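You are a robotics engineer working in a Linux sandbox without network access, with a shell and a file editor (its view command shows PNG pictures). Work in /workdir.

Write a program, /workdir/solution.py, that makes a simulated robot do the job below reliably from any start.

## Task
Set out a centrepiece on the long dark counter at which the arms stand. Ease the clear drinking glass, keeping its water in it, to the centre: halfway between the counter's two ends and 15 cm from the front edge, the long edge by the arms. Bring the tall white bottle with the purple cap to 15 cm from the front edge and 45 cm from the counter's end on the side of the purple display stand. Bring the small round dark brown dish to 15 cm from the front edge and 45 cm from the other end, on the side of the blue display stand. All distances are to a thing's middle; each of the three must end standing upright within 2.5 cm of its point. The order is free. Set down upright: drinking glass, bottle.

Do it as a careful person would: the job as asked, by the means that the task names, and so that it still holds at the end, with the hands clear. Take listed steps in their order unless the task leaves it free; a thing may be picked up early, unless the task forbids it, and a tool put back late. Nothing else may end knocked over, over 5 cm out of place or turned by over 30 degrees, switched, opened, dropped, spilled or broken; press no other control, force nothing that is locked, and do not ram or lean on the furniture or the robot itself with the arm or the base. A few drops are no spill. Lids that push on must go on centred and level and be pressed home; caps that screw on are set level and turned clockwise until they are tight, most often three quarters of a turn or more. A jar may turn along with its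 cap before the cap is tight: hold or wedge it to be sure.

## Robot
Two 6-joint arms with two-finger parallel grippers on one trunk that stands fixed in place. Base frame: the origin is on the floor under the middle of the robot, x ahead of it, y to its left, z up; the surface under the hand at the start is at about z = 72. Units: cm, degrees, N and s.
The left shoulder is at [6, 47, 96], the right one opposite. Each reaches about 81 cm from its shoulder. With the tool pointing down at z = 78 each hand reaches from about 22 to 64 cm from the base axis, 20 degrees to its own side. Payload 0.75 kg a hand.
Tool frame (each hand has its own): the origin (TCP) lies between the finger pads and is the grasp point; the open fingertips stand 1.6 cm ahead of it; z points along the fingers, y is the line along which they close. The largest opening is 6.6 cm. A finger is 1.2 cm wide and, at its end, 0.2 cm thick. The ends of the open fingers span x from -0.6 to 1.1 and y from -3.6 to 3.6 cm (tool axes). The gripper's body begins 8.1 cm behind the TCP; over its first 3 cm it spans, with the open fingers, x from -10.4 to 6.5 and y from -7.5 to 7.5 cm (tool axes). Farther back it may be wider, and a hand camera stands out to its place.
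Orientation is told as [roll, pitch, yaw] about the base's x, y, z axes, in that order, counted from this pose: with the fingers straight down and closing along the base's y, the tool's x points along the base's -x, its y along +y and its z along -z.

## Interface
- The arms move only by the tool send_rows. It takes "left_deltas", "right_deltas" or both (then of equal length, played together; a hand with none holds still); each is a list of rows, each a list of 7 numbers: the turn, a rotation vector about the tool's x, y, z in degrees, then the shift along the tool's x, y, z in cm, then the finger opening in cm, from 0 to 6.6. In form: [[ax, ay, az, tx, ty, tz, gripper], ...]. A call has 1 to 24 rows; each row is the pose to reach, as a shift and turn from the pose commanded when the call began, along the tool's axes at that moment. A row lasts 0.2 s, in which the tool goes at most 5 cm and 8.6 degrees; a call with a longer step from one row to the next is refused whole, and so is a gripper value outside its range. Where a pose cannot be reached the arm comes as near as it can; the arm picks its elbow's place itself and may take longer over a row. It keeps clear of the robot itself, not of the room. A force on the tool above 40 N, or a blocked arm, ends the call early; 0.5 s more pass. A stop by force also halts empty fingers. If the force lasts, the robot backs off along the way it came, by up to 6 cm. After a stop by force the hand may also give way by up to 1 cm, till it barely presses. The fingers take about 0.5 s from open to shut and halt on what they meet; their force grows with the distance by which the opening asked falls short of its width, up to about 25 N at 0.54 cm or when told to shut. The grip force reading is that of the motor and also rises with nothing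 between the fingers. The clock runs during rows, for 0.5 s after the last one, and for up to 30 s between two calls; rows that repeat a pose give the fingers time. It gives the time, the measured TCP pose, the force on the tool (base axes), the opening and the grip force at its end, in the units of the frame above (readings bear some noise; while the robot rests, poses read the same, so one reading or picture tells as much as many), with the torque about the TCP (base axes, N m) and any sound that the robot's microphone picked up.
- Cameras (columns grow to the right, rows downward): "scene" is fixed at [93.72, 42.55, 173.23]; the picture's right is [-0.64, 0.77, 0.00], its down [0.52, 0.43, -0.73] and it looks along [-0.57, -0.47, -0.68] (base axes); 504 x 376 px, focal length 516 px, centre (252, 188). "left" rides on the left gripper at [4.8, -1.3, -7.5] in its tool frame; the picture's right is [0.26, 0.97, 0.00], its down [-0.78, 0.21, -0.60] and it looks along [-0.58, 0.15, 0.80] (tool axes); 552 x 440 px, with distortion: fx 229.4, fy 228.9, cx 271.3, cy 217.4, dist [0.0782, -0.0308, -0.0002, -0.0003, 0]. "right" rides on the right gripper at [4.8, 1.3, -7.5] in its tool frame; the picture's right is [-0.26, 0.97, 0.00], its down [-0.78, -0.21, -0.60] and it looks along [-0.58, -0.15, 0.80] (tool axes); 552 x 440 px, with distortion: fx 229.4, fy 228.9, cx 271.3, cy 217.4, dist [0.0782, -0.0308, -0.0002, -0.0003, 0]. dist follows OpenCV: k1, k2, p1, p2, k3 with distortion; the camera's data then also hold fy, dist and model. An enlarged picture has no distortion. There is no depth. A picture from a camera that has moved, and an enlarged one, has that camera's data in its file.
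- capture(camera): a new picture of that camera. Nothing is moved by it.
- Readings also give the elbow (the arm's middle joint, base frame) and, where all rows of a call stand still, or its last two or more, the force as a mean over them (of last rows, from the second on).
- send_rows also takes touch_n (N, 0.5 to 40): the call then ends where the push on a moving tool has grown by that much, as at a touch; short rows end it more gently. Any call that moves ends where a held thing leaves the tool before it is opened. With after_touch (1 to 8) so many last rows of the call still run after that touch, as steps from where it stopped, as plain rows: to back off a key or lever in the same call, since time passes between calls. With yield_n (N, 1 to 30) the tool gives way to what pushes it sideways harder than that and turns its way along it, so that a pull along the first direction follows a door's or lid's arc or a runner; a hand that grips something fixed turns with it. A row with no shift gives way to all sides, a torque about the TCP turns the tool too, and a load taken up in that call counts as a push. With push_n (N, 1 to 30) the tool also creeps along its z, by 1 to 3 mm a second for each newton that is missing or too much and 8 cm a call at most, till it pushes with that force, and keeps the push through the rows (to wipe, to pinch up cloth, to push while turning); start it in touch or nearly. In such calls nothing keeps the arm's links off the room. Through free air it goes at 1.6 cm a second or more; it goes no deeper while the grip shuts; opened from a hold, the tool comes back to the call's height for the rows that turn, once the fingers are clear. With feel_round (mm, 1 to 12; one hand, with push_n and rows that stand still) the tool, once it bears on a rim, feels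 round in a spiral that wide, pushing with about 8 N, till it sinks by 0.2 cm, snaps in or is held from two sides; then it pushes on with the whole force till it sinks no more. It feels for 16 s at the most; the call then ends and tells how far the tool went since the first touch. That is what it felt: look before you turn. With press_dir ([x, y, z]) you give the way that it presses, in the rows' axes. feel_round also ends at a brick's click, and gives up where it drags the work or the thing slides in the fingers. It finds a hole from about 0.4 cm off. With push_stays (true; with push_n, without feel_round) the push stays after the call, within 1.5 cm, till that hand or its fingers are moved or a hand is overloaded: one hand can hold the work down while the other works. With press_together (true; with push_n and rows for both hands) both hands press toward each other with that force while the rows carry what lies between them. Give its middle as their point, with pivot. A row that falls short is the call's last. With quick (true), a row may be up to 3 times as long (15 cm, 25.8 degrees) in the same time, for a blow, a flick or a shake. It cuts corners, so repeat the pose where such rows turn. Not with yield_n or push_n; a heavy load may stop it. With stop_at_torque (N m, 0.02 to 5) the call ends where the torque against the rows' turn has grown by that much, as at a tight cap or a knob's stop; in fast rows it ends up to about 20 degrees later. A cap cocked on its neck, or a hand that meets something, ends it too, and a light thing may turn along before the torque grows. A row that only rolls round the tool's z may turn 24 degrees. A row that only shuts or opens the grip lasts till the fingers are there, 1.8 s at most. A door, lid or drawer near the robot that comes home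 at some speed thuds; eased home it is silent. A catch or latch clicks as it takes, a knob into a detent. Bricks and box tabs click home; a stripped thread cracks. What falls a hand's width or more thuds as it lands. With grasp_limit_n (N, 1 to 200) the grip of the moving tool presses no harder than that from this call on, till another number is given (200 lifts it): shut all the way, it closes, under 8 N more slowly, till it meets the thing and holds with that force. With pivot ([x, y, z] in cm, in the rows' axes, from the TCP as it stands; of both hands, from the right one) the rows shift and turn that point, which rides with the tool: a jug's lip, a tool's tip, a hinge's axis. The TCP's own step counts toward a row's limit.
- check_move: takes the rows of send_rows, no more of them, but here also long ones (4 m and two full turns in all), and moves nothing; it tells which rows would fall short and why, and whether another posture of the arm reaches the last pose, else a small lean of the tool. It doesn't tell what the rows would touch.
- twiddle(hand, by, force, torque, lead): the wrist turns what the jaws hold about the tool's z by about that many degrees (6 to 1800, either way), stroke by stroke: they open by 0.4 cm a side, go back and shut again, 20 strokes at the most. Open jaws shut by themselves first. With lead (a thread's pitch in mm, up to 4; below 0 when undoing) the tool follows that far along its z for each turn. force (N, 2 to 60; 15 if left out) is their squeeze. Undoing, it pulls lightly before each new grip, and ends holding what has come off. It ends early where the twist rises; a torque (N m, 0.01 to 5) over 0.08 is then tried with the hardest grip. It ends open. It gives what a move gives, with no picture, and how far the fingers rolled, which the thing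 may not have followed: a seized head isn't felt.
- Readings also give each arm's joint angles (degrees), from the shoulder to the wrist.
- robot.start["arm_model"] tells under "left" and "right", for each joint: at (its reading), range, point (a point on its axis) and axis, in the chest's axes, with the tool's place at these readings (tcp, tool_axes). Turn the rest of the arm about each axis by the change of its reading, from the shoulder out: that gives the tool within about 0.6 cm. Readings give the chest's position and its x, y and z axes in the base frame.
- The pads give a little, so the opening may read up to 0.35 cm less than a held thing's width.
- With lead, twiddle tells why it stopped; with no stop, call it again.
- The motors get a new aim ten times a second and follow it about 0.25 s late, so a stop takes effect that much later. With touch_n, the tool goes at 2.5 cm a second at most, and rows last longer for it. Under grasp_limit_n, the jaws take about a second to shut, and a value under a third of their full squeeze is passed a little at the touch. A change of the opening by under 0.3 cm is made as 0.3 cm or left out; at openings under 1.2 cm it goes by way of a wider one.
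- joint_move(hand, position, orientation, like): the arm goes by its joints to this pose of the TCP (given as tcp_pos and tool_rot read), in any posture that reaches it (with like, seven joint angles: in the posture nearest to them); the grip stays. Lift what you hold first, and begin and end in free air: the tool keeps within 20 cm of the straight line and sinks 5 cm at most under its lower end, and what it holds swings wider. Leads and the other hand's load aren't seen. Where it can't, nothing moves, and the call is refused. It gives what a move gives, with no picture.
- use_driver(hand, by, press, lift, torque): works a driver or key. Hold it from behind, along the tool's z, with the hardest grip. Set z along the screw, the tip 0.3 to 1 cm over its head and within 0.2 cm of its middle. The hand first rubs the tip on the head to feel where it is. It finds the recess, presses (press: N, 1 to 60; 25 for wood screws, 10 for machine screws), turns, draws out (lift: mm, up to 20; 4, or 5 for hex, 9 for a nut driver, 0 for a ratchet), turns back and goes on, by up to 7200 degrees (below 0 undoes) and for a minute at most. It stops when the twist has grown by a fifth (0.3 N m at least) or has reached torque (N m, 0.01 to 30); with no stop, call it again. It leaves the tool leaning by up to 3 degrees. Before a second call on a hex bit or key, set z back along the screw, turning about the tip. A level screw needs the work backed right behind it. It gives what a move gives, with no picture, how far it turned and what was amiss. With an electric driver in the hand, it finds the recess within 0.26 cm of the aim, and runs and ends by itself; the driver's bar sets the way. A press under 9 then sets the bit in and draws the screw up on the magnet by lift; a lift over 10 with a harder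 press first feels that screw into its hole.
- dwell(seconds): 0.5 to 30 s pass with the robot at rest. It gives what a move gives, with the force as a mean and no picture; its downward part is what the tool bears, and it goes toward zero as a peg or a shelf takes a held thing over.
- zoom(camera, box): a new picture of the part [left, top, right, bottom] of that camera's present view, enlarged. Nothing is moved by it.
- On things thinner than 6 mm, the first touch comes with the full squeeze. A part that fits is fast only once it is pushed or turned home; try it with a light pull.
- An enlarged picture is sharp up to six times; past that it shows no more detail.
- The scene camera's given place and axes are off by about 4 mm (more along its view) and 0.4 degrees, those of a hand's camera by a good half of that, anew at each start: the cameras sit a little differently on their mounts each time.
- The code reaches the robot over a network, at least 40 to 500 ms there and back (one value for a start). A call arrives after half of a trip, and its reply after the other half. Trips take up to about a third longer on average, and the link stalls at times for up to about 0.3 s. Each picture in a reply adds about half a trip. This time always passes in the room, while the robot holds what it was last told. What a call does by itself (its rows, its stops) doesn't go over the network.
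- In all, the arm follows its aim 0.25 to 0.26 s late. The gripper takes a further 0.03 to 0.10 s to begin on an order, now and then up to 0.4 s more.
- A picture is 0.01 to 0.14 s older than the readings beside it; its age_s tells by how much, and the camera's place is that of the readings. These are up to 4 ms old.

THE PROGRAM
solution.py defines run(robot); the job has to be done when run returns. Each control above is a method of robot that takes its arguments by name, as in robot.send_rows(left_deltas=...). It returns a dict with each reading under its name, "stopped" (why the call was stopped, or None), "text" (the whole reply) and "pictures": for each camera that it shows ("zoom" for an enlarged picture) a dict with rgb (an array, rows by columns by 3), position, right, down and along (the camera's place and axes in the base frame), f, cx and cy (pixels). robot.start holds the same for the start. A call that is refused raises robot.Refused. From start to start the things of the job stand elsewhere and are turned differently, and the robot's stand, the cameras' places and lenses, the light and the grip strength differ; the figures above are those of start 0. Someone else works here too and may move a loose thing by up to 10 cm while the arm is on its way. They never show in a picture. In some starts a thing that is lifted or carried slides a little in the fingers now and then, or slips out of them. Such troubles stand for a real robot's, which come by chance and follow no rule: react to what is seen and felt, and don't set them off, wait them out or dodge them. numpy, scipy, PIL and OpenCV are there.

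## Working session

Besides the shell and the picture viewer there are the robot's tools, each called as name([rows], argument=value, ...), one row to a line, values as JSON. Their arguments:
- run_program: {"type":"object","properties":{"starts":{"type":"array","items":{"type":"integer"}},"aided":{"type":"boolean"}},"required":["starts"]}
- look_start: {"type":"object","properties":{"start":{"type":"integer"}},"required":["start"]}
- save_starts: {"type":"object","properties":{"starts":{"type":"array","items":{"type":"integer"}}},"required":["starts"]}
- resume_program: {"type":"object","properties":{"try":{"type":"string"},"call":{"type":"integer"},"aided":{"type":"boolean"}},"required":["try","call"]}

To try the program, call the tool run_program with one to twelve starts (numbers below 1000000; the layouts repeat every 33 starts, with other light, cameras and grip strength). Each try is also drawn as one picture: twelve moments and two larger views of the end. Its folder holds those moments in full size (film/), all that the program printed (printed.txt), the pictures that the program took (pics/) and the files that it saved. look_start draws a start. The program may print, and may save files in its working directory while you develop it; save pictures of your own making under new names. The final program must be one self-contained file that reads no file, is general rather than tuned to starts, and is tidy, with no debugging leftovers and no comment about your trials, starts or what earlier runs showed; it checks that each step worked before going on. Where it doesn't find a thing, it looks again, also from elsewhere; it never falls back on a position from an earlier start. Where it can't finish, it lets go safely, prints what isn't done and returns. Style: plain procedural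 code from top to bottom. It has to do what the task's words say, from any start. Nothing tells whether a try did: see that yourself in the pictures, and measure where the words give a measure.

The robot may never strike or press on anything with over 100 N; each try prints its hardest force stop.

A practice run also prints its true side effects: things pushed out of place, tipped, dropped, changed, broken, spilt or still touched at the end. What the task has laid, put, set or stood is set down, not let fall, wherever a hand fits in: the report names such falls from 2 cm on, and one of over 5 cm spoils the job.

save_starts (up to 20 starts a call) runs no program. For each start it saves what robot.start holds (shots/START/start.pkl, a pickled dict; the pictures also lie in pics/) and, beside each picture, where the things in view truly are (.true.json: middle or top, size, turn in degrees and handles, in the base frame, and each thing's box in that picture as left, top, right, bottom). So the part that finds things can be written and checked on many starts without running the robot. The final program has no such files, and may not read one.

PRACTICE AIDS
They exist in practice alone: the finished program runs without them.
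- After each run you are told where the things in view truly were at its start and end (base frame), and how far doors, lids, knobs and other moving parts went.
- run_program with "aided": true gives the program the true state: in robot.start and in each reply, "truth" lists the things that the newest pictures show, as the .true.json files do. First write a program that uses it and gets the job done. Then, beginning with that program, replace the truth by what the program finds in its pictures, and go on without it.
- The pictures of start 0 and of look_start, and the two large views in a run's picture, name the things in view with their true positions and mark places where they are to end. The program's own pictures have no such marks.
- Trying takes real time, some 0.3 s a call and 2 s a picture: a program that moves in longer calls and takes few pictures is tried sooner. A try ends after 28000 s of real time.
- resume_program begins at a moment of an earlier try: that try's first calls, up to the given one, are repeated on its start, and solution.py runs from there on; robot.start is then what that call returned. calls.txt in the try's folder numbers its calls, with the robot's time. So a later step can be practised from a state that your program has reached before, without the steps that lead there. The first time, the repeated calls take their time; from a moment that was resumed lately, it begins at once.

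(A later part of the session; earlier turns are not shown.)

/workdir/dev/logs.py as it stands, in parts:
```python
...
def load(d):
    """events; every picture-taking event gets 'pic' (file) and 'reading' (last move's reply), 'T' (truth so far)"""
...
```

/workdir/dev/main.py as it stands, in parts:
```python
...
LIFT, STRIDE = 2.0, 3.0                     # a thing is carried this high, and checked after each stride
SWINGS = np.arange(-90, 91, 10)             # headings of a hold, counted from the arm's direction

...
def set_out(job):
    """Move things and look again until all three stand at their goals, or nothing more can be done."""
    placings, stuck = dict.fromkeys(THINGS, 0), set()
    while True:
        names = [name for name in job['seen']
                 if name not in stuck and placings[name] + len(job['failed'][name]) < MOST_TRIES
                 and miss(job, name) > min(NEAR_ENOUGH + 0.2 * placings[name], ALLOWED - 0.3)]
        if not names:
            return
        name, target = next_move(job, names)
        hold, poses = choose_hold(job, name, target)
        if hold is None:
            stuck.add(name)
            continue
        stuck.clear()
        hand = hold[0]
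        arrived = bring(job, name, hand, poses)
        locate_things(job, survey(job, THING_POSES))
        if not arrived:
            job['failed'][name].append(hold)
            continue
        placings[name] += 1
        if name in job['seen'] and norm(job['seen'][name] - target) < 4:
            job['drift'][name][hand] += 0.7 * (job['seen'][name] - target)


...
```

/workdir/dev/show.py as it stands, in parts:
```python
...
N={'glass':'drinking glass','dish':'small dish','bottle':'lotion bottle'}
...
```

run_program(starts=[169,167], aided=true)

```text
start 169: the program ran to its end; ended at 363 s after 305 calls; force stops 0; side effects: none; picture: runs/015_start169/film.png
truly, at the start (base frame, cm): drinking glass middle [40.5, -61.7, 78.2], turned -87.0 degrees; table top top [59.7, -10.0, 72.0], turned -90.0 degrees; lotion bottle middle [29.5, 16.9, 84.4], turned -39.0 degrees; small dish middle [35.3, -24.6, 73.6], turned -122.0 degrees; bottle cap middle [29.5, 16.9, 96.3], turned -39.0 degrees; sponge middle [53.0, -57.0, 73.6]; barcode scanner middle [57.5, -67.5, 81.6], turned -90.0 degrees
truly, at the end (base frame, cm): drinking glass middle [39.5, -10.7, 78.2], turned -25.0 degrees; table top top [59.7, -10.0, 72.0], turned -90.0 degrees; lotion bottle middle [38.9, 8.3, 84.4], turned -38.0 degrees; small dish middle [38.5, -26.5, 73.6], turned -112.0 degrees; bottle cap middle [38.9, 8.3, 96.3], turned -38.0 degrees
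truly, parts that move: barcode scanner trigger turns from 0 (shut) to 12 (open) degrees: -0 at the start, -0 to -0 on the way, -0 at the end; ink pad lid turns from 0 (shut) to 178 (open) degrees: 178 at the start, 178 to 178 on the way, 178 at the end; back half of the hundred years paperback turns from 0 (shut) to 178 (open) degrees: -0 at the start, -0 to -0 on the way, -0 at the end; back half of the business basics paperback turns from 0 (shut) to 178 (open) degrees: -0 at the start, -0 to -0 on the way, -0 at the end; back half of the writing handbook hardback turns from 0 (shut) to 178 (open) degrees: -0 at the start, -0 to -0 on the way, -0 at the end; back half of the highland journeys paperback turns from 0 (shut) to 178 (open) degrees: -0 at the start, -0 to -0 on the way, -0 at the end; front half of the school diaries paperback turns from 0 (shut) to 178 (open) degrees: -0 at the start, -0 to -0 on the way, -0 at the end; back half of the world letters paperback turns from 0 (shut) to 178 (open) degrees: -0 at the start, -0 to -0 on the way, -0 at the end
Done: the bottle stands 1.4 cm from its point.
Done: the dish stands 0.7 cm from its point.
Done: the glass stands 0.6 cm from its point.

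start 167: the program ran to its end; ended at 477 s after 361 calls; force stops 0; side effects: none; picture: runs/015_start167/film.png
truly, at the start (base frame, cm): drinking glass middle [36.6, -23.4, 78.2], turned -83.0 degrees; table top top [64.7, 0.0, 72.0], turned -90.0 degrees; lotion bottle middle [42.8, 43.6, 84.4], turned 169.0 degrees; small dish middle [44.0, -10.3, 73.6], turned 76.0 degrees; bottle cap middle [42.8, 43.6, 96.3], turned 169.0 degrees; slip pad middle [59.8, 40.0, 72.4], turned 2.0 degrees
truly, at the end (base frame, cm): drinking glass middle [45.4, -0.2, 78.2], turned -49.0 degrees; table top top [64.7, 0.0, 72.0], turned -90.0 degrees; lotion bottle middle [43.7, 16.9, 84.4], turned 139.0 degrees; small dish middle [44.4, -17.6, 73.6], turned 115.0 degrees; bottle cap middle [43.7, 16.9, 96.3], turned 139.0 degrees
truly, parts that move: barcode scanner trigger turns from 0 (shut) to 12 (open) degrees: -0 at the start, -0 to -0 on the way, -0 at the end; back half of the hundred years paperback turns from 0 (shut) to 178 (open) degrees: -0 at the start, -0 to -0 on the way, -0 at the end; back half of the business basics paperback turns from 0 (shut) to 178 (open) degrees: -0 at the start, -0 to -0 on the way, -0 at the end; front half of the school diaries paperback turns from 0 (shut) to 178 (open) degrees: -0 at the start, -0 to -0 on the way, -0 at the end; back half of the highland journeys paperback turns from 0 (shut) to 178 (open) degrees: -0 at the start, -0 to -0 on the way, -0 at the end; back half of the writing handbook hardback turns from 0 (shut) to 178 (open) degrees: -0 at the start, -0 to -0 on the way, -0 at the end; back half of the world letters paperback turns from 0 (shut) to 178 (open) degrees: -0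 at the start, -0 to -0 on the way, -0 at the end; front half of the old prose paperback turns from 0 (shut) to 178 (open) degrees: -0 at the start, -0 to -0 on the way, -0 at the end
Done: the bottle stands 1.1 cm from its point.
Done: the dish stands 0.3 cm from its point.
Done: the glass stands 1.0 cm from its point.
```

```bash
cd /workdir/dev; cp main.py ../solution.py; python summ.py 015; python show.py 015_start169 bottle | cut -c1-190 | grep -v "still_held\|mark_hold" | tail -90
```

```text
015_start167 b [-0.3 -0.1] g [ 1.4 -0.2] d [ 0.4 -0.6] |glass r+1 t24 s10/30 |bottle l+1 t25 s0/0 |bottle l+1 t25 s0/0 |bottle l+1 t25 s0/0 |dish r-1 t8 s-50/-10
015_start169 b [-0.1  1.3] g [ 0.5 -0.7] d [-0.5  0.5] |glass r+1 t12 s0/0 |dish r-1 t8 s-10/-10 |glass r+1 t12 s0/0 |bottle l+1 t25 s0/0
  # next_move ('bottle', ([38.91,  7.57]))
  # choose_hold ('bottle', ('left', 1, 25, ([0., 0.])), ([38.91,  7.57]), [(([29.14, 17.42, 96.  ]), ([[-0.56,  0.79,  0.26],       [ 0.71,  0.62, -0.33],       [-0.42, -0.  , -0.91]])), (([
245 295.1 l [25.87, 21.52, 107.38] [2.5, -27.1, -52.7] F [0 0 7] gap 6.6   
246 296.4 l [26.02, 21.46, 106.69] [2.3, -27.0, -53.7] F [ 0 -2  6] gap 6.6   
  # sight ('left', 'bottle', ([29.14, 17.42, 97.1 ]), ([29.36, 16.51, 97.1 ]))
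248 298.9 l [28.05, 18.18, 100.55] [1.9, -26.8, -53.5] F [1 0 7] gap 6.6   ([29.5, 16.9, 84.4], 0, 72.0)
  # sight ('left', 'bottle', ([29.36, 16.51, 97.1 ]), ([29.35, 16.24, 97.1 ]))
251 302.0 l [28.88, 17.0, 97.88] [1.9, -26.9, -53.6] F [1 0 6] gap 6.6   ([29.5, 16.9, 84.4], 0, 72.0)
253 304.0 l [29.42, 16.34, 95.99] [1.9, -26.5, -53.1] F [2 0 6] gap 6.6   ([29.5, 16.9, 84.4], 0, 72.0)
  # sight ('left', 'bottle', ([29.35, 16.37, 97.1 ]), ([29.26, 16.25, 97.3 ]))
  # approach ('bottle', ([29.35, 16.37, 97.1 ]))
256 306.7 l [29.48, 16.3, 95.92] [1.9, -26.7, -52.8] F [-3  5  2] gap 3.2   ([29.5, 16.9, 84.4], 0, 72.0)
259 309.2 l [29.15, 16.53, 96.42] [1.8, -24.8, -53.3] F [  0  -1 -10] gap 3.2   
261 311.2 l [29.47, 16.37, 97.81] [1.9, -26.6, -53.4] F [ -1  -1 -10] gap 3.2   
263 313.5 l [31.55, 16.41, 99.01] [1.9, -28.5, -51.2] F [-8 10 -4] gap 3.2   
265 315.9 l [33.23, 13.9, 97.9] [1.9, -27.0, -51.6] F [-8 11 -4] gap 3.2   
267 318.1 l [35.01, 11.78, 97.91] [1.9, -26.7, -51.8] F [-10  10  -6] gap 3.2   
269 320.6 l [37.04, 9.8, 97.91] [1.9, -26.7, -51.8] F [-11  11  -5] gap 3.2   
271 323.0 l [38.99, 7.62, 97.83] [1.9, -27.0, -51.3] F [-10  12  -5] gap 3.2   
273 324.8 l [39.01, 7.55, 97.73] [1.9, -27.1, -51.3] F [ 2 -2  5] gap 3.2   
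275 326.7 l [38.61, 7.98, 96.22] [1.9, -26.6, -51.3] F [ 3 -4  4] gap 3.2   
  # carry ('bottle', True)
277 332.1 l [38.73, 7.78, 95.88] [2.0, -27.9, -51.5] F [ 3 -4 11] gap 3.2 push  ([38.9, 8.3, 84.4], 0, 72.0)
279 334.5 l [38.74, 7.79, 95.87] [2.0, -28.0, -51.5] F [ 2 -4  2] gap 6.6   ([38.9, 8.3, 84.4], 0, 72.0)
281 337.1 l [36.75, 10.26, 99.67] [2.0, -24.7, -51.3] F [ 1  0 -8] gap 6.6   ([38.9, 8.3, 84.4], 0, 72.0)
283 338.9 l [36.74, 10.27, 103.83] [2.0, -24.7, -51.4] F [-1  1 -9] gap 6.6   
  # let_go left
  # find_things {'bottle': ([38.34,  8.82]), 'dish': ([ 38.34, -26.58]), 'glass': ([ 39.14, -10.18])}
```

```bash
cd /workdir/dev; python show.py 015_start167 bottle | cut -c1-150 | grep -v "still_held\|mark_hold\|choose_hold" | awk 'NR>22' ; cat sv1.py
```

```text
162 216.2 l [44.3, 17.19, 97.15] [0.8, -24.6, -42.5] F [ 4 -2  5] gap 3.12   
164 218.2 l [43.87, 17.5, 95.89] [0.9, -24.2, -42.8] F [ 6 -6  5] gap 3.12   
  # carry ('bottle', True)
166 223.8 l [44.13, 17.35, 95.71] [1.1, -25.6, -43.0] F [ 1 -2  8] gap 3.12 push  ([43.5, 17.3, 84.5], 2, 71.9)
168 226.1 l [43.99, 17.34, 95.44] [0.7, -25.3, -42.7] F [ 2 -1  5] gap 6.59   ([43.5, 17.0, 84.4], 1, 72.0)
170 228.9 l [41.39, 19.3, 99.79] [0.2, -22.9, -42.4] F [ 0  0 -9] gap 6.59   ([43.4, 16.9, 84.4], 0, 72.0)
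172 230.9 l [41.43, 19.29, 103.97] [0.2, -23.0, -42.4] F [ 0  0 -8] gap 6.59   
  # let_go left
  # find_things {'bottle': ([42.85, 16.95]), 'dish': ([ 43.85, -10.65]), 'glass': ([45.25, -0.25])}
  # next_move ('bottle', ([44.38, 17.23]))
196 263.4 l [38.58, 20.66, 106.74] [1.3, -23.8, -43.3] F [-9  9 -6] gap 6.59   
197 264.8 l [38.94, 19.89, 106.86] [0.8, -24.7, -44.3] F [-11   8  -6] gap 6.59   
  # sight ('left', 'bottle', ([42.85, 16.95, 97.1 ]), ([43.69, 16.99, 96.9 ]))
199 267.6 l [42.29, 17.97, 101.0] [0.7, -25.6, -44.0] F [ 2 -2  7] gap 6.59   ([43.4, 16.9, 84.4], 0, 72.0)
  # sight ('left', 'bottle', ([43.69, 16.99, 96.9 ]), ([43.65, 16.74, 96.7 ]))
202 270.9 l [43.16, 17.46, 97.56] [0.6, -24.7, -43.7] F [ 1 -2  6] gap 6.59   ([43.4, 16.9, 84.4], 0, 72.0)
204 273.1 l [43.64, 17.15, 95.37] [0.6, -23.8, -43.5] F [-2  3  4] gap 6.59   ([43.4, 16.9, 84.4], 0, 72.0)
  # sight ('left', 'bottle', ([43.67, 16.87, 96.8 ]), ([43.45, 16.68, 96.8 ]))
  # approach ('bottle', ([43.67, 16.87, 96.8 ]))
207 276.7 l [43.75, 17.03, 95.48] [0.8, -24.3, -43.7] F [-4  4  3] gap 3.31   ([43.6, 16.9, 84.4], 1, 71.9)
210 279.6 l [43.57, 17.13, 96.06] [0.5, -22.7, -43.5] F [-5  4 -7] gap 3.28   
212 281.9 l [43.61, 16.96, 96.79] [0.4, -23.8, -43.7] F [ 5 -6 -4] gap 3.28   
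214 283.9 l [44.28, 17.16, 97.4] [0.6, -24.7, -42.8] F [ -1  -1 -10] gap 3.28   
216 286.0 l [45.07, 17.71, 97.8] [0.8, -25.4, -42.0] F [-5  2 -2] gap 3.28   
218 288.3 l [45.48, 17.62, 97.23] [0.8, -26.0, -42.5] F [ 1 -2  6] gap 3.28   
  # carry ('bottle', True)
220 294.0 l [45.68, 17.47, 95.6] [0.8, -26.9, -42.5] F [ 2 -1 10] gap 3.28 push  ([45.9, 16.9, 84.5], 3, 71.9)
222 296.2 l [45.52, 17.61, 95.16] [0.7, -26.3, -42.4] F [ 3 -2  6] gap 6.59   ([46.1, 16.4, 84.4], 0, 72.0)
224 299.2 l [43.05, 19.43, 99.78] [0.5, -24.7, -42.6] F [ 7 -5 -3] gap 6.59   ([46.2, 16.3, 84.4], 0, 72.0)
226 301.2 l [43.05, 19.6, 103.67] [0.7, -24.2, -42.2] F [ 0  1 -9] gap 6.59   
  # let_go left
  # find_things {'bottle': ([46.25, 16.95]), 'dish': ([ 43.85, -10.65]), 'glass': ([45.45, -0.25])}
  # next_move ('bottle', ([44.38, 17.23]))
250 333.2 l [42.02, 20.39, 106.78] [1.2, -23.9, -41.0] F [-11   9  -5] gap 6.59   
251 334.6 l [42.22, 19.89, 106.87] [0.7, -24.7, -41.2] F [-10   8  -3] gap 6.59   
  # sight ('left', 'bottle', ([46.25, 16.95, 97.1 ]), ([46.44, 16.43, 96.9 ]))
253 337.5 l [44.96, 17.41, 100.99] [0.8, -25.5, -41.4] F [2 0 6] gap 6.59   ([46.2, 16.3, 84.4], 0, 72.0)
  # sight ('left', 'bottle', ([46.44, 16.43, 96.9 ]), ([46.5 , 16.19, 96.7 ]))
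256 340.8 l [45.75, 16.71, 97.48] [0.8, -24.5, -41.7] F [ 3 -2  6] gap 6.59   ([46.2, 16.3, 84.4], 0, 72.0)
258 343.1 l [46.36, 16.24, 95.61] [0.6, -24.5, -41.5] F [ 0 -1  4] gap 6.59   ([46.2, 16.3, 84.4], 0, 72.0)
  # sight ('left', 'bottle', ([46.47, 16.31, 96.8 ]), ([46.33, 16.13, 96.8 ]))
  # approach ('bottle', ([46.47, 16.31, 96.8 ]))
261 346.2 l [46.44, 16.25, 95.56] [0.6, -24.6, -41.5] F [-3  2  4] gap 3.28   ([46.1, 16.3, 84.4], 1, 72.0)
264 349.1 l [46.3, 16.33, 96.29] [0.3, -23.1, -41.2] F [-8  5 -6] gap 3.24   
266 351.2 l [46.45, 16.39, 96.5] [0.6, -23.3, -41.0] F [ 3 -3 -6] gap 3.24   
268 353.7 l [44.69, 17.17, 98.02] [1.0, -25.3, -42.2] F [ 14 -10   1] gap 3.24   
270 356.1 l [43.73, 17.82, 96.96] [0.9, -24.7, -42.5] F [ 15 -10   0] gap 3.24   
272 358.1 l [43.63, 17.78, 96.78] [0.4, -25.0, -42.4] F [ 8 -7  4] gap 3.24   
  # carry ('bottle', True)
274 363.8 l [43.84, 17.64, 95.64] [0.7, -27.3, -42.7] F [ 1 -2 10] gap 3.24 push  ([43.7, 17.4, 84.5], 2, 71.9)
276 366.0 l [43.82, 17.72, 95.24] [0.8, -26.6, -42.9] F [-2  1  3] gap 6.59   ([43.7, 17.0, 84.4], 0, 72.0)
278 368.9 l [41.3, 19.62, 99.88] [0.6, -24.9, -42.8] F [ 8 -8  0] gap 6.59   ([43.7, 16.9, 84.4], 0, 72.0)
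280 370.9 l [41.13, 19.74, 103.63] [0.4, -24.6, -42.5] F [ 0  0 -8] gap 6.59   
  # let_go left
  # find_things {'bottle': ([43.05, 16.75]), 'dish': ([ 43.85, -10.85]), 'glass': ([45.25, -0.25])}
from logs import *
import main as m,sys
np.set_printoptions(precision=2,suppress=True,linewidth=220)
for d in sorted(glob.glob('../runs/'+sys.argv[1]+'*')):
    L=load(d[8:]);E={k:[] for k in N}
    for e in L:
        if e['kind']!='fn': continue
        T=e['T']
        if e['fn']=='find_goals':
            t=T['table top']['top'];xf=round(t[0]-35.7)
            print(d[8:],'goal err',*[e['data'][k]-[xf+15,t[1]+o] for k,o in(('bottle',17),('glass',0),('dish',-17))],t)
        if e['fn']=='find_things':
            for k,p in e['data'].items(): E[k].append(np.r_[T[N[k]]['centre'][:2],p-T[N[k]]['centre'][:2]])
    for k in N: print('   ',k,' '.join('(%d,%d:%.1f,%.1f)'%tuple(x) for x in E[k]))
```

```bash
cd /workdir/dev; cat > sv3.py <<'E'
from logs import *
import main as m,sys
np.set_printoptions(precision=2,suppress=True,linewidth=220)
E={k:[] for k in N};G=[];F={k:[] for k in N}
for d in [d for p in sys.argv[1:] for d in sorted(glob.glob('../runs/'+p+'*'))]:
    L=load(d[8:]);last={}
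    for e in L:
        if e['kind']!='fn': continue
        T=e['T']
        if e['fn']=='find_goals':
            t=T['table top']['top'];xf=round(t[0]-35.7)
            g={k:e['data'][k]-[xf+15,t[1]+o] for k,o in(('bottle',17),('glass',0),('dish',-17))}
            G.append(np.r_[g['bottle'],g['glass'],g['dish']])
        if e['fn']=='find_things':
            for k,p in e['data'].items(): last[k]=np.r_[T[N[k]]['centre'][:2],p-T[N[k]]['centre'][:2]]
    for k in N: E[k].append(last[k]);F[k].append(last[k][2:]-g[k])
G=np.array(G);print('goal',G.mean(0),G.std(0))
for k in N:
    A=np.array(E[k]);B=np.array(F[k]);print(k,'survey',A[:,2:].mean(0),A[:,2:].std(0),'net',B.mean(0),B.std(0),'max',np.sort(np.linalg.norm(B,axis=1))[-4:])
A=np.array(E['bottle']);print(A[np.argsort(A[:,1])].T)
E
python sv3.py 008 009 011 015
```

```text
goal [ 0.18  0.42  0.2   0.11  0.22 -0.2 ] [0.21 0.25 0.17 0.2  0.19 0.26]
glass survey [-0.07  0.01] [0.26 0.35] net [-0.27 -0.1 ] [0.24 0.35] max [0.7  0.71 0.84 1.45]
dish survey [-0.17 -0.24] [0.21 0.23] net [-0.39 -0.03] [0.22 0.23] max [0.67 0.78 0.81 0.98]
bottle survey [-0.2   0.14] [0.44 0.31] net [-0.38 -0.28] [0.37 0.39] max [0.85 0.9  1.03 1.68]
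[[44.6  39.   39.4  39.4  33.8  38.6  38.9  38.8  43.6  38.6  33.9  39.   39.5  39.1  38.9  39.1  34.3  34.2  38.6  34.3  33.9  38.4  39.2  44.3  39.6  43.7  38.8  44.   45.1  39.   39.7  39.7 ]
 [ 6.    6.3   6.8   6.9   7.2   7.2   7.2   7.3   7.4   7.5   7.6   7.6   8.    8.1   8.3   8.5  11.6  12.   12.1  12.1  12.6  12.6  16.4  16.5  16.7  16.9  17.   17.   17.3  17.5  17.6  17.7 ]
 [ 0.19 -0.83 -0.06  1.09  0.13 -0.83  0.02 -0.09 -0.78 -0.18 -0.36 -0.13 -0.09 -0.49 -0.56 -0.05  0.84 -0.47 -0.17 -0.13  0.02  0.48 -0.22 -0.04 -0.6  -0.45 -0.63 -0.67 -0.04 -0.17 -0.58 -0.6 ]
 [ 0.23  0.15  0.98  0.53  0.03  0.18 -0.01  0.2  -0.31 -0.08 -0.86  0.23  0.16  0.14  0.52  0.24  0.03  0.12  0.07  0.46  0.28 -0.02  0.18 -0.07  0.43  0.25  0.07  0.5  -0.31  0.19 -0.22  0.07]]
```

```bash
cd /workdir/dev; cat > sv4.py <<'E'
from logs import *
import sys
np.set_printoptions(precision=2,suppress=True,linewidth=220)
P={k:[] for k in N}
for d in [d for p in sys.argv[1:] for d in sorted(glob.glob('../runs/'+p+'*'))]:
    L=pickle.load(open(d+'/log.pkl','rb'));arr=False;seq={k:[] for k in N}
    for e in L:
        if e['kind']!='fn': continue
        if e['fn']=='next_move': name,target=e['data'];arr=False
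        if e['fn']=='carry': arr=e['data'][1]
        if e['fn']=='find_things' and arr and name in e['data']:
            seq[name].append(e['data'][name]-target);arr=False
    for k in N:
        if seq[k]: P[k].append(seq[k][0])
        if len(seq[k])>1: print(d[8:],k,*seq[k])
for k in N:
    A=np.array(P[k]);print(k,len(A),A.mean(0),A.std(0),np.sort(np.linalg.norm(A,axis=1))[-8:])
E
python sv4.py 011 012 013 015; python sv1.py 008 | cut -c1-150 | grep -B3 "1\.[1-9]" | head -30
```

```text
011_start101 bottle [-1.39 -0.36] [ 0.81 -0.56]
011_start117 dish [-1.15 -0.89] [ 0.25 -0.09]
012_start133 bottle [-1.39  0.87] [ 0.41 -0.13]
013_start147 bottle [-1.24  0.83] [ 0.16 -0.97]
015_start167 bottle [-1.53 -0.28] [ 1.87 -0.28] [-1.33 -0.48]
015_start169 glass [-0.23  2.06] [ 0.37 -0.54]
glass 34 [0.08 0.22] [0.55 0.62] [1.05 1.11 1.14 1.2  1.23 1.24 1.26 2.07]
dish 34 [-0.28 -0.32] [0.49 0.4 ] [0.92 0.94 0.98 1.04 1.08 1.21 1.35 1.46]
bottle 33 [-0.54  0.1 ] [0.5  0.56] [1.27 1.28 1.37 1.38 1.43 1.49 1.56 1.63]
    dish (35,-40:-0.3,0.6) (35,-40:-0.5,0.4) (35,-40:-0.5,0.6) (30,-40:-0.6,0.6) (39,-27:-0.5,0.2)
    bottle (29,1:-0.5,0.1) (39,6:0.1,0.8) (39,6:-0.1,1.0) (39,6:-0.1,1.0) (39,6:-0.1,1.0)
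008_start14 goal err [0.44 0.6 ] [0.56 0.16] [ 0.69 -0.29] [59.7, -10.0, 72.0]
    glass (62,-41:-0.3,-0.3) (62,-41:0.1,-0.5) (39,-8:-0.0,-1.0) (39,-8:-0.0,-1.2)
    dish (50,-26:0.1,-0.5) (39,-26:0.4,-0.5) (39,-26:0.2,-0.5) (39,-26:0.4,-0.5)
    bottle (51,10:-0.6,0.8) (51,10:-0.6,0.4) (51,10:-0.6,0.4) (39,6:1.1,0.5)
008_start18 goal err [0.12 0.23] [ 0.04 -0.04] [-0.05 -0.3 ] [59.7, 0.0, 72.0]
    glass (37,-22:-0.3,-0.0) (40,-20:-0.3,-0.1) (40,-20:-0.2,-0.1) (43,-15:-0.3,-0.2) (39,0:0.2,-0.3) (39,0:0.2,-0.3) (39,0:0.2,-0.1)
    dish (30,-10:-0.2,-0.3) (30,-10:-0.2,-0.3) (30,-10:-0.2,-0.3) (30,-10:-0.2,-0.3) (30,-10:-0.2,-0.3) (30,-10:-0.4,-0.3) (30,-10:-0.4,-0.3) (38,-17:
    bottle (28,27:-0.1,0.3) (28,27:-0.3,0.3) (28,27:-0.3,0.3) (28,27:-0.1,0.5) (28,27:-0.7,1.1) (39,17:0.0,0.2) (39,17:-0.2,0.2) (39,17:-0.2,0.2)
--
008_start9 goal err [0.53 0.56] [0.56 0.19] [ 0.6  -0.19] [54.7, -10.0, 72.0]
    glass (42,-41:-0.2,-0.1) (34,-9:-0.2,0.1) (34,-9:0.0,0.1) (34,-9:0.0,0.1) (34,-9:0.0,0.1) (34,-9:0.0,0.1) (34,-9:0.0,0.1)
    dish (23,-40:0.0,0.3) (23,-40:-0.6,0.3) (23,-40:-0.6,0.3) (23,-40:-0.6,0.3) (23,-40:-0.6,0.3) (24,-49:-0.4,0.2) (34,-26:-0.4,0.0)
    bottle (23,18:0.3,0.6) (23,18:0.1,0.4) (34,6:-1.3,-0.1) (35,6:0.8,0.7) (33,7:-0.6,-1.1) (33,7:0.0,0.5) (33,7:-0.4,-0.9)
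```

```bash
cd /workdir/dev; python - <<'E'
s=open('main.py').read()
def rep(a,b):
    global s
    assert s.count(a)==1,a
    s=s.replace(a,b)
rep("NEAR_ENOUGH + 0.2 * placings[name]","NEAR_ENOUGH + 0.1 * placings[name]")
rep("job['drift'][name][hand] += 0.7 * (job['seen'][name] - target)","job['drift'][name][hand] += DRIFT_GAIN * (job['seen'][name] - target)")
rep("SWINGS = np.arange(-90, 91, 10) ","DRIFT_GAIN = 0.4                            # share of a miss that the next placing allows for\nSWINGS = np.arange(-90, 91, 10) ")
open('main.py','w').write(s)
E
sed -n 52,60p main.py; cp main.py main_v6.py; cp main.py ../solution.py; cd ..; python -c "import solution"; rm -rf __pycache__; md5sum solution.py
```

```text
FINGER = np.array([[-0.6, 0, 1.7], [1.2, 0, 1.7], [1.2, 0.4, 1.7], [-1.6, 0, -7], [2, 0, -3],
                   [2, 9, -3], [-1.6, 9, -7]])
HAND = np.array([[x, y, z] for x in np.linspace(-10.4, 6.5, 6) for y in np.linspace(-7.5, 7.5, 5)
                 for z in (-8.1, -14, -21)] + [[0, y * (1.2 - z / 3), z] for y in (-2, 2) for z in (0, -4)])

# Handling.
TRAVEL_HEIGHT = 104.0                       # an empty hand clears everything on the counter here
NEAR = 5.0                                  # distance from the grip at which the hand takes a second look
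LIFT, STRIDE = 2.0, 3.0                     # a thing is carried this high, and checked after each stride
797c97a0537aa7c85587fcb4160f2357  solution.py
```

run_program(starts=[20,21,22,23,24,25,26,27,28,29], aided=false)

```text
start 20: the program ran to its end; ended at 232 s after 259 calls; force stops 0; side effects: none; picture: runs/016_start20/film.png
truly, at the start (base frame, cm): drinking glass middle [27.3, -46.4, 78.2], turned 123.0 degrees; lotion bottle middle [40.6, 18.8, 84.4], turned 48.0 degrees; small dish middle [27.6, -16.9, 73.6], turned -99.0 degrees; bottle cap middle [40.6, 18.8, 96.3], turned 48.0 degrees; slip pad middle [49.8, 35.0, 72.4], turned 2.0 degrees; sponge middle [48.0, -52.0, 73.6]; back half of the highland journeys paperback middle [74.7, 6.2, 78.7], turned to -0.0 degrees (shut 0.0, open 178.0)
truly, at the end (base frame, cm): drinking glass middle [33.2, -4.8, 78.2], turned 178.0 degrees; table top top [54.7, -5.0, 72.0], turned -90.0 degrees; lotion bottle middle [33.8, 11.9, 84.4], turned 37.0 degrees; small dish middle [34.7, -22.2, 73.6], turned -135.0 degrees; bottle cap middle [33.8, 11.9, 96.3], turned 37.0 degrees; barcode scanner trigger middle [49.1, -62.5, 84.5], turned to -0.0 degrees (shut 0.0, open 12.0); barcode scanner middle [52.5, -62.5, 81.6], turned -90.0 degrees
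truly, parts that move: back half of the highland journeys paperback turns from 0 (shut) to 178 (open) degrees: -0 at the start, -0 to -0 on the way, -0 at the end; barcode scanner trigger turns from 0 (shut) to 12 (open) degrees: -0 at the start, -0 to -0 on the way, -0 at the end; ink pad lid turns from 0 (shut) to 178 (open) degrees: 178 at the start, 178 to 178 on the way, 178 at the end; back half of the hundred years paperback turns from 0 (shut) to 178 (open) degrees: -0 at the start, -0 to -0 on the way, -0 at the end; back half of the business basics paperback turns from 0 (shut) to 178 (open) degrees: -0 at the start, -0 to -0 on the way, -0 at the end; front half of the school diaries paperback turns from 0 (shut) to 178 (open) degrees: -0 at the start, -0 to -0 on the way, -0 at the end; back half of the writing handbook hardback turns from 0 (shut) to 178 (open) degrees: -0 at the start, -0 to -0 on the way, -0 at the end; back half of the world letters paperback turns from 0 (shut) to 178 (open) degrees: -0 at the start, -0 to -0 on the way, -0 at the end
The fingers did not get round the dish; looking again.
Done: the bottle stands 0.7 cm from its point.
Done: the dish stands 0.5 cm from its point.
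Done: the glass stands 1.0 cm from its point.

start 21: the program ran to its end; ended at 222 s after 247 calls; force stops 0; side effects: none; picture: runs/016_start21/film.png
truly, at the start (base frame, cm): drinking glass middle [31.8, -33.6, 78.2], turned 87.0 degrees; table top top [54.7, -5.0, 72.0], turned -90.0 degrees; lotion bottle middle [34.4, 34.1, 84.4], turned 174.0 degrees; small dish middle [40.5, -17.1, 73.6], turned 127.0 degrees; bottle cap middle [34.4, 34.1, 96.3], turned 174.0 degrees; slip pad middle [49.8, 35.0, 72.4], turned 2.0 degrees; sponge middle [48.0, -52.0, 73.6]; back half of the hundred years paperback middle [74.9, -16.3, 75.3], turned to -0.0 degrees (shut 0.0, open 178.0)
truly, at the end (base frame, cm): drinking glass middle [34.0, -4.3, 78.2], turned 116.0 degrees; table top top [54.7, -5.0, 72.0], turned -90.0 degrees; lotion bottle middle [33.7, 12.4, 84.4], turned 149.0 degrees; small dish middle [34.1, -22.0, 73.6], turned 164.0 degrees; bottle cap middle [33.7, 12.4, 96.3], turned 149.0 degrees; barcode scanner trigger middle [49.1, -62.5, 84.5], turned to -0.0 degrees (shut 0.0, open 12.0); barcode scanner middle [52.5, -62.5, 81.6], turned -90.0 degrees
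truly, parts that move: back half of the hundred years paperback turns from 0 (shut) to 178 (open) degrees: -0 at the start, -0 to -0 on the way, -0 at the end; barcode scanner trigger turns from 0 (shut) to 12 (open) degrees: -0 at the start, -0 to -0 on the way, -0 at the end; ink pad lid turns from 0 (shut) to 178 (open) degrees: 178 at the start, 178 to 178 on the way, 178 at the end; back half of the business basics paperback turns from 0 (shut) to 178 (open) degrees: -0 at the start, -0 to -0 on the way, -0 at the end; back half of the world letters paperback turns from 0 (shut) to 178 (open) degrees: -0 at the start, -0 to -0 on the way, -0 at the end; back half of the highland journeys paperback turns from 0 (shut) to 178 (open) degrees: -0 at the start, -0 to -0 on the way, -0 at the end; back half of the writing handbook hardback turns from 0 (shut) to 178 (open) degrees: -0 at the start, -0 to -0 on the way, -0 at the end; front half of the school diaries paperback turns from 0 (shut) to 178 (open) degrees: -0 at the start, -0 to -0 on the way, -0 at the end
The fingers did not get round the dish; looking again.
Done: the bottle stands 0.9 cm from its point.
Done: the dish stands 0.9 cm from its point.
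Done: the glass stands 0.2 cm from its point.

start 22: the program ran to its end; ended at 258 s after 214 calls; force stops 0; side effects: none; picture: runs/016_start22/film.png
truly, at the start (base frame, cm): drinking glass middle [47.3, -33.8, 78.2], turned 140.0 degrees; table top top [59.7, 0.0, 72.0], turned -90.0 degrees; lotion bottle middle [40.6, 25.0, 84.4], turned -84.0 degrees; small dish middle [34.5, -33.2, 73.6], turned 25.0 degrees; bottle cap middle [40.6, 25.0, 96.3], turned -84.0 degrees
truly, at the end (base frame, cm): drinking glass middle [39.1, -0.5, 78.2], turned 176.0 degrees; table top top [59.7, 0.0, 72.0], turned -90.0 degrees; lotion bottle middle [38.4, 17.5, 84.4], turned -93.0 degrees; small dish middle [39.5, -17.4, 73.6], turned 53.0 degrees; bottle cap middle [38.4, 17.5, 96.3], turned -93.0 degrees; barcode scanner trigger middle [54.1, -57.5, 84.5], turned to -0.0 degrees (shut 0.0, open 12.0); barcode scanner middle [57.5, -57.5, 81.6], turned -90.0 degrees
truly, parts that move: barcode scanner trigger turns from 0 (shut) to 12 (open) degrees: -0 at the start, -0 to -0 on the way, -0 at the end; ink pad lid turns from 0 (shut) to 178 (open) degrees: 178 at the start, 178 to 178 on the way, 178 at the end; back half of the hundred years paperback turns from 0 (shut) to 178 (open) degrees: -0 at the start, -0 to -0 on the way, -0 at the end; back half of the business basics paperback turns from 0 (shut) to 178 (open) degrees: -0 at the start, -0 to -0 on the way, -0 at the end; front half of the school diaries paperback turns from 0 (shut) to 178 (open) degrees: -0 at the start, -0 to -0 on the way, -0 at the end; back half of the highland journeys paperback turns from 0 (shut) to 178 (open) degrees: -0 at the start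, -0 to -0 on the way, -0 at the end
Done: the bottle stands 1.2 cm from its point.
Done: the dish stands 0.3 cm from its point.
Done: the glass stands 0.5 cm from its point.

start 23: the program ran to its end; ended at 259 s after 216 calls; force stops 0; side effects: none; picture: runs/016_start23/film.png
truly, at the start (base frame, cm): drinking glass middle [48.3, -43.0, 78.2], turned 168.0 degrees; table top top [64.8, -10.0, 72.0], turned -90.0 degrees; lotion bottle middle [46.3, 17.4, 84.4], turned 119.0 degrees; small dish middle [50.4, -23.8, 73.6], turned 99.0 degrees; bottle cap middle [46.3, 17.4, 96.3], turned 119.0 degrees; sponge middle [58.0, -57.0, 73.6]; barcode scanner trigger middle [59.1, -67.5, 84.5], turned to -0.0 degrees (shut 0.0, open 12.0); barcode scanner middle [62.5, -67.5, 81.6], turned -90.0 degrees
truly, at the end (base frame, cm): drinking glass middle [43.5, -9.7, 78.2], turned -162.0 degrees; table top top [64.8, -10.0, 72.0], turned -90.0 degrees; lotion bottle middle [44.5, 7.0, 84.4], turned 108.0 degrees; small dish middle [44.2, -27.0, 73.6], turned 104.0 degrees
truly, parts that move: barcode scanner trigger turns from 0 (shut) to 12 (open) degrees: -0 at the start, -0 to -0 on the way, -0 at the end; back half of the hundred years paperback turns from 0 (shut) to 178 (open) degrees: -0 at the start, -0 to -0 on the way, -0 at the end; back half of the business basics paperback turns from 0 (shut) to 178 (open) degrees: -0 at the start, -0 to -0 on the way, -0 at the end; back half of the highland journeys paperback turns from 0 (shut) to 178 (open) degrees: -0 at the start, -0 to -0 on the way, -0 at the end; ink pad lid turns from 0 (shut) to 178 (open) degrees: 178 at the start, 178 to 178 on the way, 178 at the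 end; front half of the school diaries paperback turns from 0 (shut) to 178 (open) degrees: -0 at the start, -0 to -0 on the way, -0 at the end; back half of the writing handbook hardback turns from 0 (shut) to 178 (open) degrees: -0 at the start, -0 to -0 on the way, -0 at the end
Done: the bottle stands 0.7 cm from its point.
Done: the dish stands 0.2 cm from its point.
Done: the glass stands 0.6 cm from its point.

start 24: the program ran to its end; ended at 259 s after 220 calls; force stops 0; side effects: none; picture: runs/016_start24/film.png
truly, at the start (base frame, cm): drinking glass middle [29.3, -35.9, 78.2], turned -114.0 degrees; table top top [59.7, 0.0, 72.0], turned -90.0 degrees; lotion bottle middle [28.9, 14.4, 84.4], turned -30.0 degrees; small dish middle [36.5, -21.8, 73.6], turned -21.0 degrees; bottle cap middle [28.9, 14.4, 96.3], turned -30.0 degrees; barcode scanner middle [57.5, -57.5, 81.6], turned -90.0 degrees; sponge middle [53.0, -47.0, 73.6]
truly, at the end (base frame, cm): drinking glass middle [39.6, -0.4, 78.2], turned -85.0 degrees; lotion bottle middle [38.5, 17.2, 84.4], turned -17.0 degrees; small dish middle [39.6, -17.4, 73.6], turned -12.0 degrees; bottle cap middle [38.5, 17.2, 96.3], turned -17.0 degrees; barcode scanner trigger middle [54.1, -57.5, 84.5], turned to -0.0 degrees (shut 0.0, open 12.0); barcode scanner middle [57.5, -57.5, 81.6], turned -90.0 degrees
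truly, parts that move: barcode scanner trigger turns from 0 (shut) to 12 (open) degrees: -0 at the start, -0 to -0 on the way, -0 at the end; ink pad lid turns from 0 (shut) to 178 (open) degrees: 178 at the start, 178 to 178 on the way, 178 at the end; back half of the hundred years paperback turns from 0 (shut) to 178 (open) degrees: -0 at the start, -0 to -0 on the way, -0 at the end; back half of the business basics paperback turns from 0 (shut) to 178 (open) degrees: -0 at the start, -0 to -0 on the way, -0 at the end; back half of the writing handbook hardback turns from 0 (shut) to 178 (open) degrees: -0 at the start, -0 to -0 on the way, -0 at the end; back half of the highland journeys paperback turns from 0 (shut) to 178 (open) degrees: -0 at the start, -0 to -0 on the way, -0 at the end; front half of the school diaries paperback turns from 0 (shut) to 178 (open) degrees: -0 at the start, -0 to -0 on the way, -0 at the end; back half of the world letters paperback turns from 0 (shut) to 178 (open) degrees: -0 at the start, -0 to -0 on the way, -0 at the end
Done: the bottle stands 1.0 cm from its point.
Done: the dish stands 0.4 cm from its point.
Done: the glass stands 0.6 cm from its point.

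start 25: the program ran to its end; ended at 223 s after 216 calls; force stops 0; side effects: none; picture: runs/016_start25/film.png
truly, at the start (base frame, cm): drinking glass middle [45.6, -39.4, 78.2], turned -11.0 degrees; table top top [64.8, -10.0, 72.0], turned -90.0 degrees; lotion bottle middle [53.9, 6.5, 84.4], turned 113.0 degrees; small dish middle [34.6, -41.5, 73.6], turned 159.0 degrees; bottle cap middle [53.9, 6.5, 96.3], turned 113.0 degrees; sponge middle [58.0, -57.0, 73.6]; barcode scanner trigger middle [59.1, -67.5, 84.5], turned to -0.0 degrees (shut 0.0, open 12.0); barcode scanner middle [62.5, -67.5, 81.6], turned -90.0 degrees
truly, at the end (base frame, cm): drinking glass middle [43.6, -9.2, 78.2], turned 22.0 degrees; table top top [64.8, -10.0, 72.0], turned -90.0 degrees; lotion bottle middle [44.1, 7.0, 84.4], turned 107.0 degrees; small dish middle [44.0, -26.6, 73.6], turned -176.0 degrees
truly, parts that move: barcode scanner trigger turns from 0 (shut) to 12 (open) degrees: -0 at the start, -0 to -0 on the way, -0 at the end; back half of the hundred years paperback turns from 0 (shut) to 178 (open) degrees: -0 at the start, -0 to -0 on the way, -0 at the end; back half of the business basics paperback turns from 0 (shut) to 178 (open) degrees: -0 at the start, -0 to -0 on the way, -0 at the end; front half of the school diaries paperback turns from 0 (shut) to 178 (open) degrees: -0 at the start, -0 to -0 on the way, -0 at the end; back half of the highland journeys paperback turns from 0 (shut) to 178 (open) degrees: -0 at the start, -0 to -0 on the way, -0 at the end; back half of the world letters paperback turns from 0 (shut) to 178 (open) degrees: -0 at the start, -0 to -0 on the way, -0 at the end; front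 half of the home almanac paperback turns from 0 (shut) to 178 (open) degrees: -0 at the start, -0 to -0 on the way, -0 at the end; front half of the old prose paperback turns from 0 (shut) to 178 (open) degrees: -0 at the start, -0 to -0 on the way, -0 at the end
Done: the bottle stands 0.8 cm from its point.
Done: the dish stands 0.5 cm from its point.
Done: the glass stands 1.0 cm from its point.

start 26: the program ran to its end; ended at 273 s after 264 calls; force stops 0; side effects: none; picture: runs/016_start26/film.png
truly, at the start (base frame, cm): drinking glass middle [39.7, -42.0, 78.2], turned -70.0 degrees; table top top [64.7, 0.0, 72.0], turned -90.0 degrees; lotion bottle middle [34.5, 30.2, 84.4], turned -54.0 degrees; small dish middle [33.9, -20.2, 73.6], turned -55.0 degrees; bottle cap middle [34.5, 30.2, 96.3], turned -54.0 degrees
truly, at the end (base frame, cm): drinking glass middle [43.7, -0.7, 78.2], turned -15.0 degrees; lotion bottle middle [44.2, 17.5, 84.4], turned -61.0 degrees; small dish middle [44.1, -18.1, 73.6], turned -42.0 degrees; bottle cap middle [44.2, 17.5, 96.4], turned -61.0 degrees
truly, parts that move: barcode scanner trigger turns from 0 (shut) to 12 (open) degrees: -0 at the start, -0 to -0 on the way, -0 at the end; back half of the hundred years paperback turns from 0 (shut) to 178 (open) degrees: -0 at the start, -0 to -0 on the way, -0 at the end; back half of the business basics paperback turns from 0 (shut) to 178 (open) degrees: -0 at the start, -0 to -0 on the way, -0 at the end; front half of the school diaries paperback turns from 0 (shut) to 178 (open) degrees: -0 at the start, -0 to -0 on the way, -0 at the end; back half of the highland journeys paperback turns from 0 (shut) to 178 (open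) degrees: -0 at the start, -0 to -0 on the way, -0 at the end
The glass shifted in the fingers and was set down; looking again.
Done: the bottle stands 0.7 cm from its point.
Done: the dish stands 1.0 cm from its point.
Done: the glass stands 0.7 cm from its point.

start 27: the program ran to its end; ended at 337 s after 298 calls; force stops 0; side effects: none; picture: runs/016_start27/film.png
truly, at the start (base frame, cm): drinking glass middle [57.5, -33.4, 78.2], turned -159.0 degrees; table top top [64.7, -5.0, 72.0], turned -90.0 degrees; lotion bottle middle [49.6, 21.1, 84.4], turned -51.0 degrees; small dish middle [44.4, -17.7, 73.6], turned -169.0 degrees; bottle cap middle [49.6, 21.1, 96.3], turned -51.0 degrees; barcode scanner trigger middle [59.1, -62.5, 84.5], turned to -0.0 degrees (shut 0.0, open 12.0); barcode scanner middle [62.5, -62.5, 81.6], turned -90.0 degrees
truly, at the end (base frame, cm): drinking glass middle [43.8, -3.3, 78.2], turned -126.0 degrees; table top top [64.7, -5.0, 72.0], turned -90.0 degrees; lotion bottle middle [45.1, 12.4, 84.4], turned -61.0 degrees; small dish middle [43.6, -21.3, 73.6], turned 170.0 degrees; bottle cap middle [45.1, 12.4, 96.3], turned -61.0 degrees
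truly, parts that move: barcode scanner trigger turns from 0 (shut) to 12 (open) degrees: -0 at the start, -0 to -0 on the way, -0 at the end; back half of the hundred years paperback turns from 0 (shut) to 178 (open) degrees: -0 at the start, -0 to -0 on the way, -0 at the end; back half of the business basics paperback turns from 0 (shut) to 178 (open) degrees: -0 at the start, -0 to -0 on the way, -0 at the end; front half of the school diaries paperback turns from 0 (shut) to 178 (open) degrees: -0 at the start, -0 to -0 on the way, -0 at the end; back half of the writing handbook hardback turns from 0 (shut) to 178 (open) degrees: -0 at the start, -0 to -0 on the way, -0 at the end; back half of the highland journeys paperback turns from 0 (shut) to 178 (open) degrees: -0 at the start, -0 to -0 on the way, -0 at the end; back half of the world letters paperback turns from 0 (shut) to 178 (open) degrees: -0 at the start, -0 to -0 on the way, -0 at the end; front half of the old prose paperback turns from 0 (shut) to 178 (open) degrees: -0 at the start, -0 to -0 on the way, -0 at the end
The bottle shifted in the fingers and was set down; looking again.
Done: the bottle stands 0.8 cm from its point.
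Done: the dish stands 0.8 cm from its point.
Done: the glass stands 1.2 cm from its point.

start 28: the program ran to its end; ended at 235 s after 259 calls; force stops 0; side effects: none; picture: runs/016_start28/film.png
truly, at the start (base frame, cm): drinking glass middle [50.3, -36.3, 78.2], turned 89.0 degrees; table top top [59.7, -5.0, 72.0], turned -90.0 degrees; lotion bottle middle [29.2, 28.0, 84.4], turned -34.0 degrees; small dish middle [33.4, -15.5, 73.6], turned -160.0 degrees; bottle cap middle [29.2, 28.0, 96.3], turned -34.0 degrees; sponge middle [53.0, -52.0, 73.6]; barcode scanner middle [57.5, -62.5, 81.6], turned -90.0 degrees
truly, at the end (base frame, cm): drinking glass middle [39.4, -4.5, 78.2], turned 126.0 degrees; table top top [59.7, -5.0, 72.0], turned -90.0 degrees; lotion bottle middle [39.1, 11.9, 84.4], turned -33.0 degrees; small dish middle [39.3, -21.7, 73.6], turned -168.0 degrees; bottle cap middle [39.1, 11.9, 96.3], turned -33.0 degrees; barcode scanner trigger middle [54.1, -62.5, 84.5], turned to -0.0 degrees (shut 0.0, open 12.0)
truly, parts that move: barcode scanner trigger turns from 0 (shut) to 12 (open) degrees: -0 at the start, -0 to -0 on the way, -0 at the end; ink pad lid turns from 0 (shut) to 178 (open) degrees: 178 at the start, 178 to 178 on the way, 178 at the end; back half of the hundred years paperback turns from 0 (shut) to 178 (open) degrees: -0 at the start, -0 to -0 on the way, -0 at the end; back half of the business basics paperback turns from 0 (shut) to 178 (open) degrees: -0 at the start, -0 to -0 on the way, -0 at the end; front half of the school diaries paperback turns from 0 (shut) to 178 (open) degrees: -0 at the start, -0 to -0 on the way, -0 at the end; back half of the writing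 handbook hardback turns from 0 (shut) to 178 (open) degrees: -0 at the start, -0 to -0 on the way, -0 at the end; back half of the highland journeys paperback turns from 0 (shut) to 178 (open) degrees: -0 at the start, -0 to -0 on the way, -0 at the end; back half of the world letters paperback turns from 0 (shut) to 178 (open) degrees: -0 at the start, -0 to -0 on the way, -0 at the end
The glass shifted in the fingers and was set down; looking again.
Done: the bottle stands 0.5 cm from its point.
Done: the dish stands 0.3 cm from its point.
Done: the glass stands 0.5 cm from its point.

start 29: the program ran to its end; ended at 212 s after 232 calls; force stops 0; side effects: none; picture: runs/016_start29/film.png
truly, at the start (base frame, cm): drinking glass middle [46.5, -60.3, 78.2], turned 176.0 degrees; table top top [64.8, -5.0, 72.0], turned -90.0 degrees; lotion bottle middle [41.6, 16.7, 84.4], turned -1.0 degrees; small dish middle [34.8, -42.2, 73.6], turned 34.0 degrees; bottle cap middle [41.6, 16.7, 96.3], turned -1.0 degrees; barcode scanner trigger middle [59.1, -62.5, 84.5], turned to -0.0 degrees (shut 0.0, open 12.0); sponge middle [58.0, -52.0, 73.6]
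truly, at the end (base frame, cm): drinking glass middle [43.7, -5.4, 78.2], turned -103.0 degrees; table top top [64.8, -5.0, 72.0], turned -90.0 degrees; lotion bottle middle [43.8, 12.0, 84.4], turned -3.0 degrees; small dish middle [43.7, -22.6, 73.6], turned 83.0 degrees; bottle cap middle [43.8, 12.0, 96.3], turned -3.0 degrees
truly, parts that move: barcode scanner trigger turns from 0 (shut) to 12 (open) degrees: -0 at the start, -0 to -0 on the way, -0 at the end; back half of the hundred years paperback turns from 0 (shut) to 178 (open) degrees: -0 at the start, -0 to -0 on the way, -0 at the end; back half of the business basics paperback turns from 0 (shut) to 178 (open) degrees: -0 at the start, -0 to -0 on the way, -0 at the end; front half of the school diaries paperback turns from 0 (shut) to 178 (open) degrees: -0 at the start, -0 to -0 on the way, -0 at the end; back half of the highland journeys paperback turns from 0 (shut) to 178 (open) degrees: -0 at the start, -0 to -0 on the way, -0 at the end; back half of the world letters paperback turns from 0 (shut) to 178 (open) degrees: -0 at the start, -0 to -0 on the way, -0 at the end
Done: the bottle stands 0.4 cm from its point.
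Done: the dish stands 0.5 cm from its point.
Done: the glass stands 0.4 cm from its point.
```

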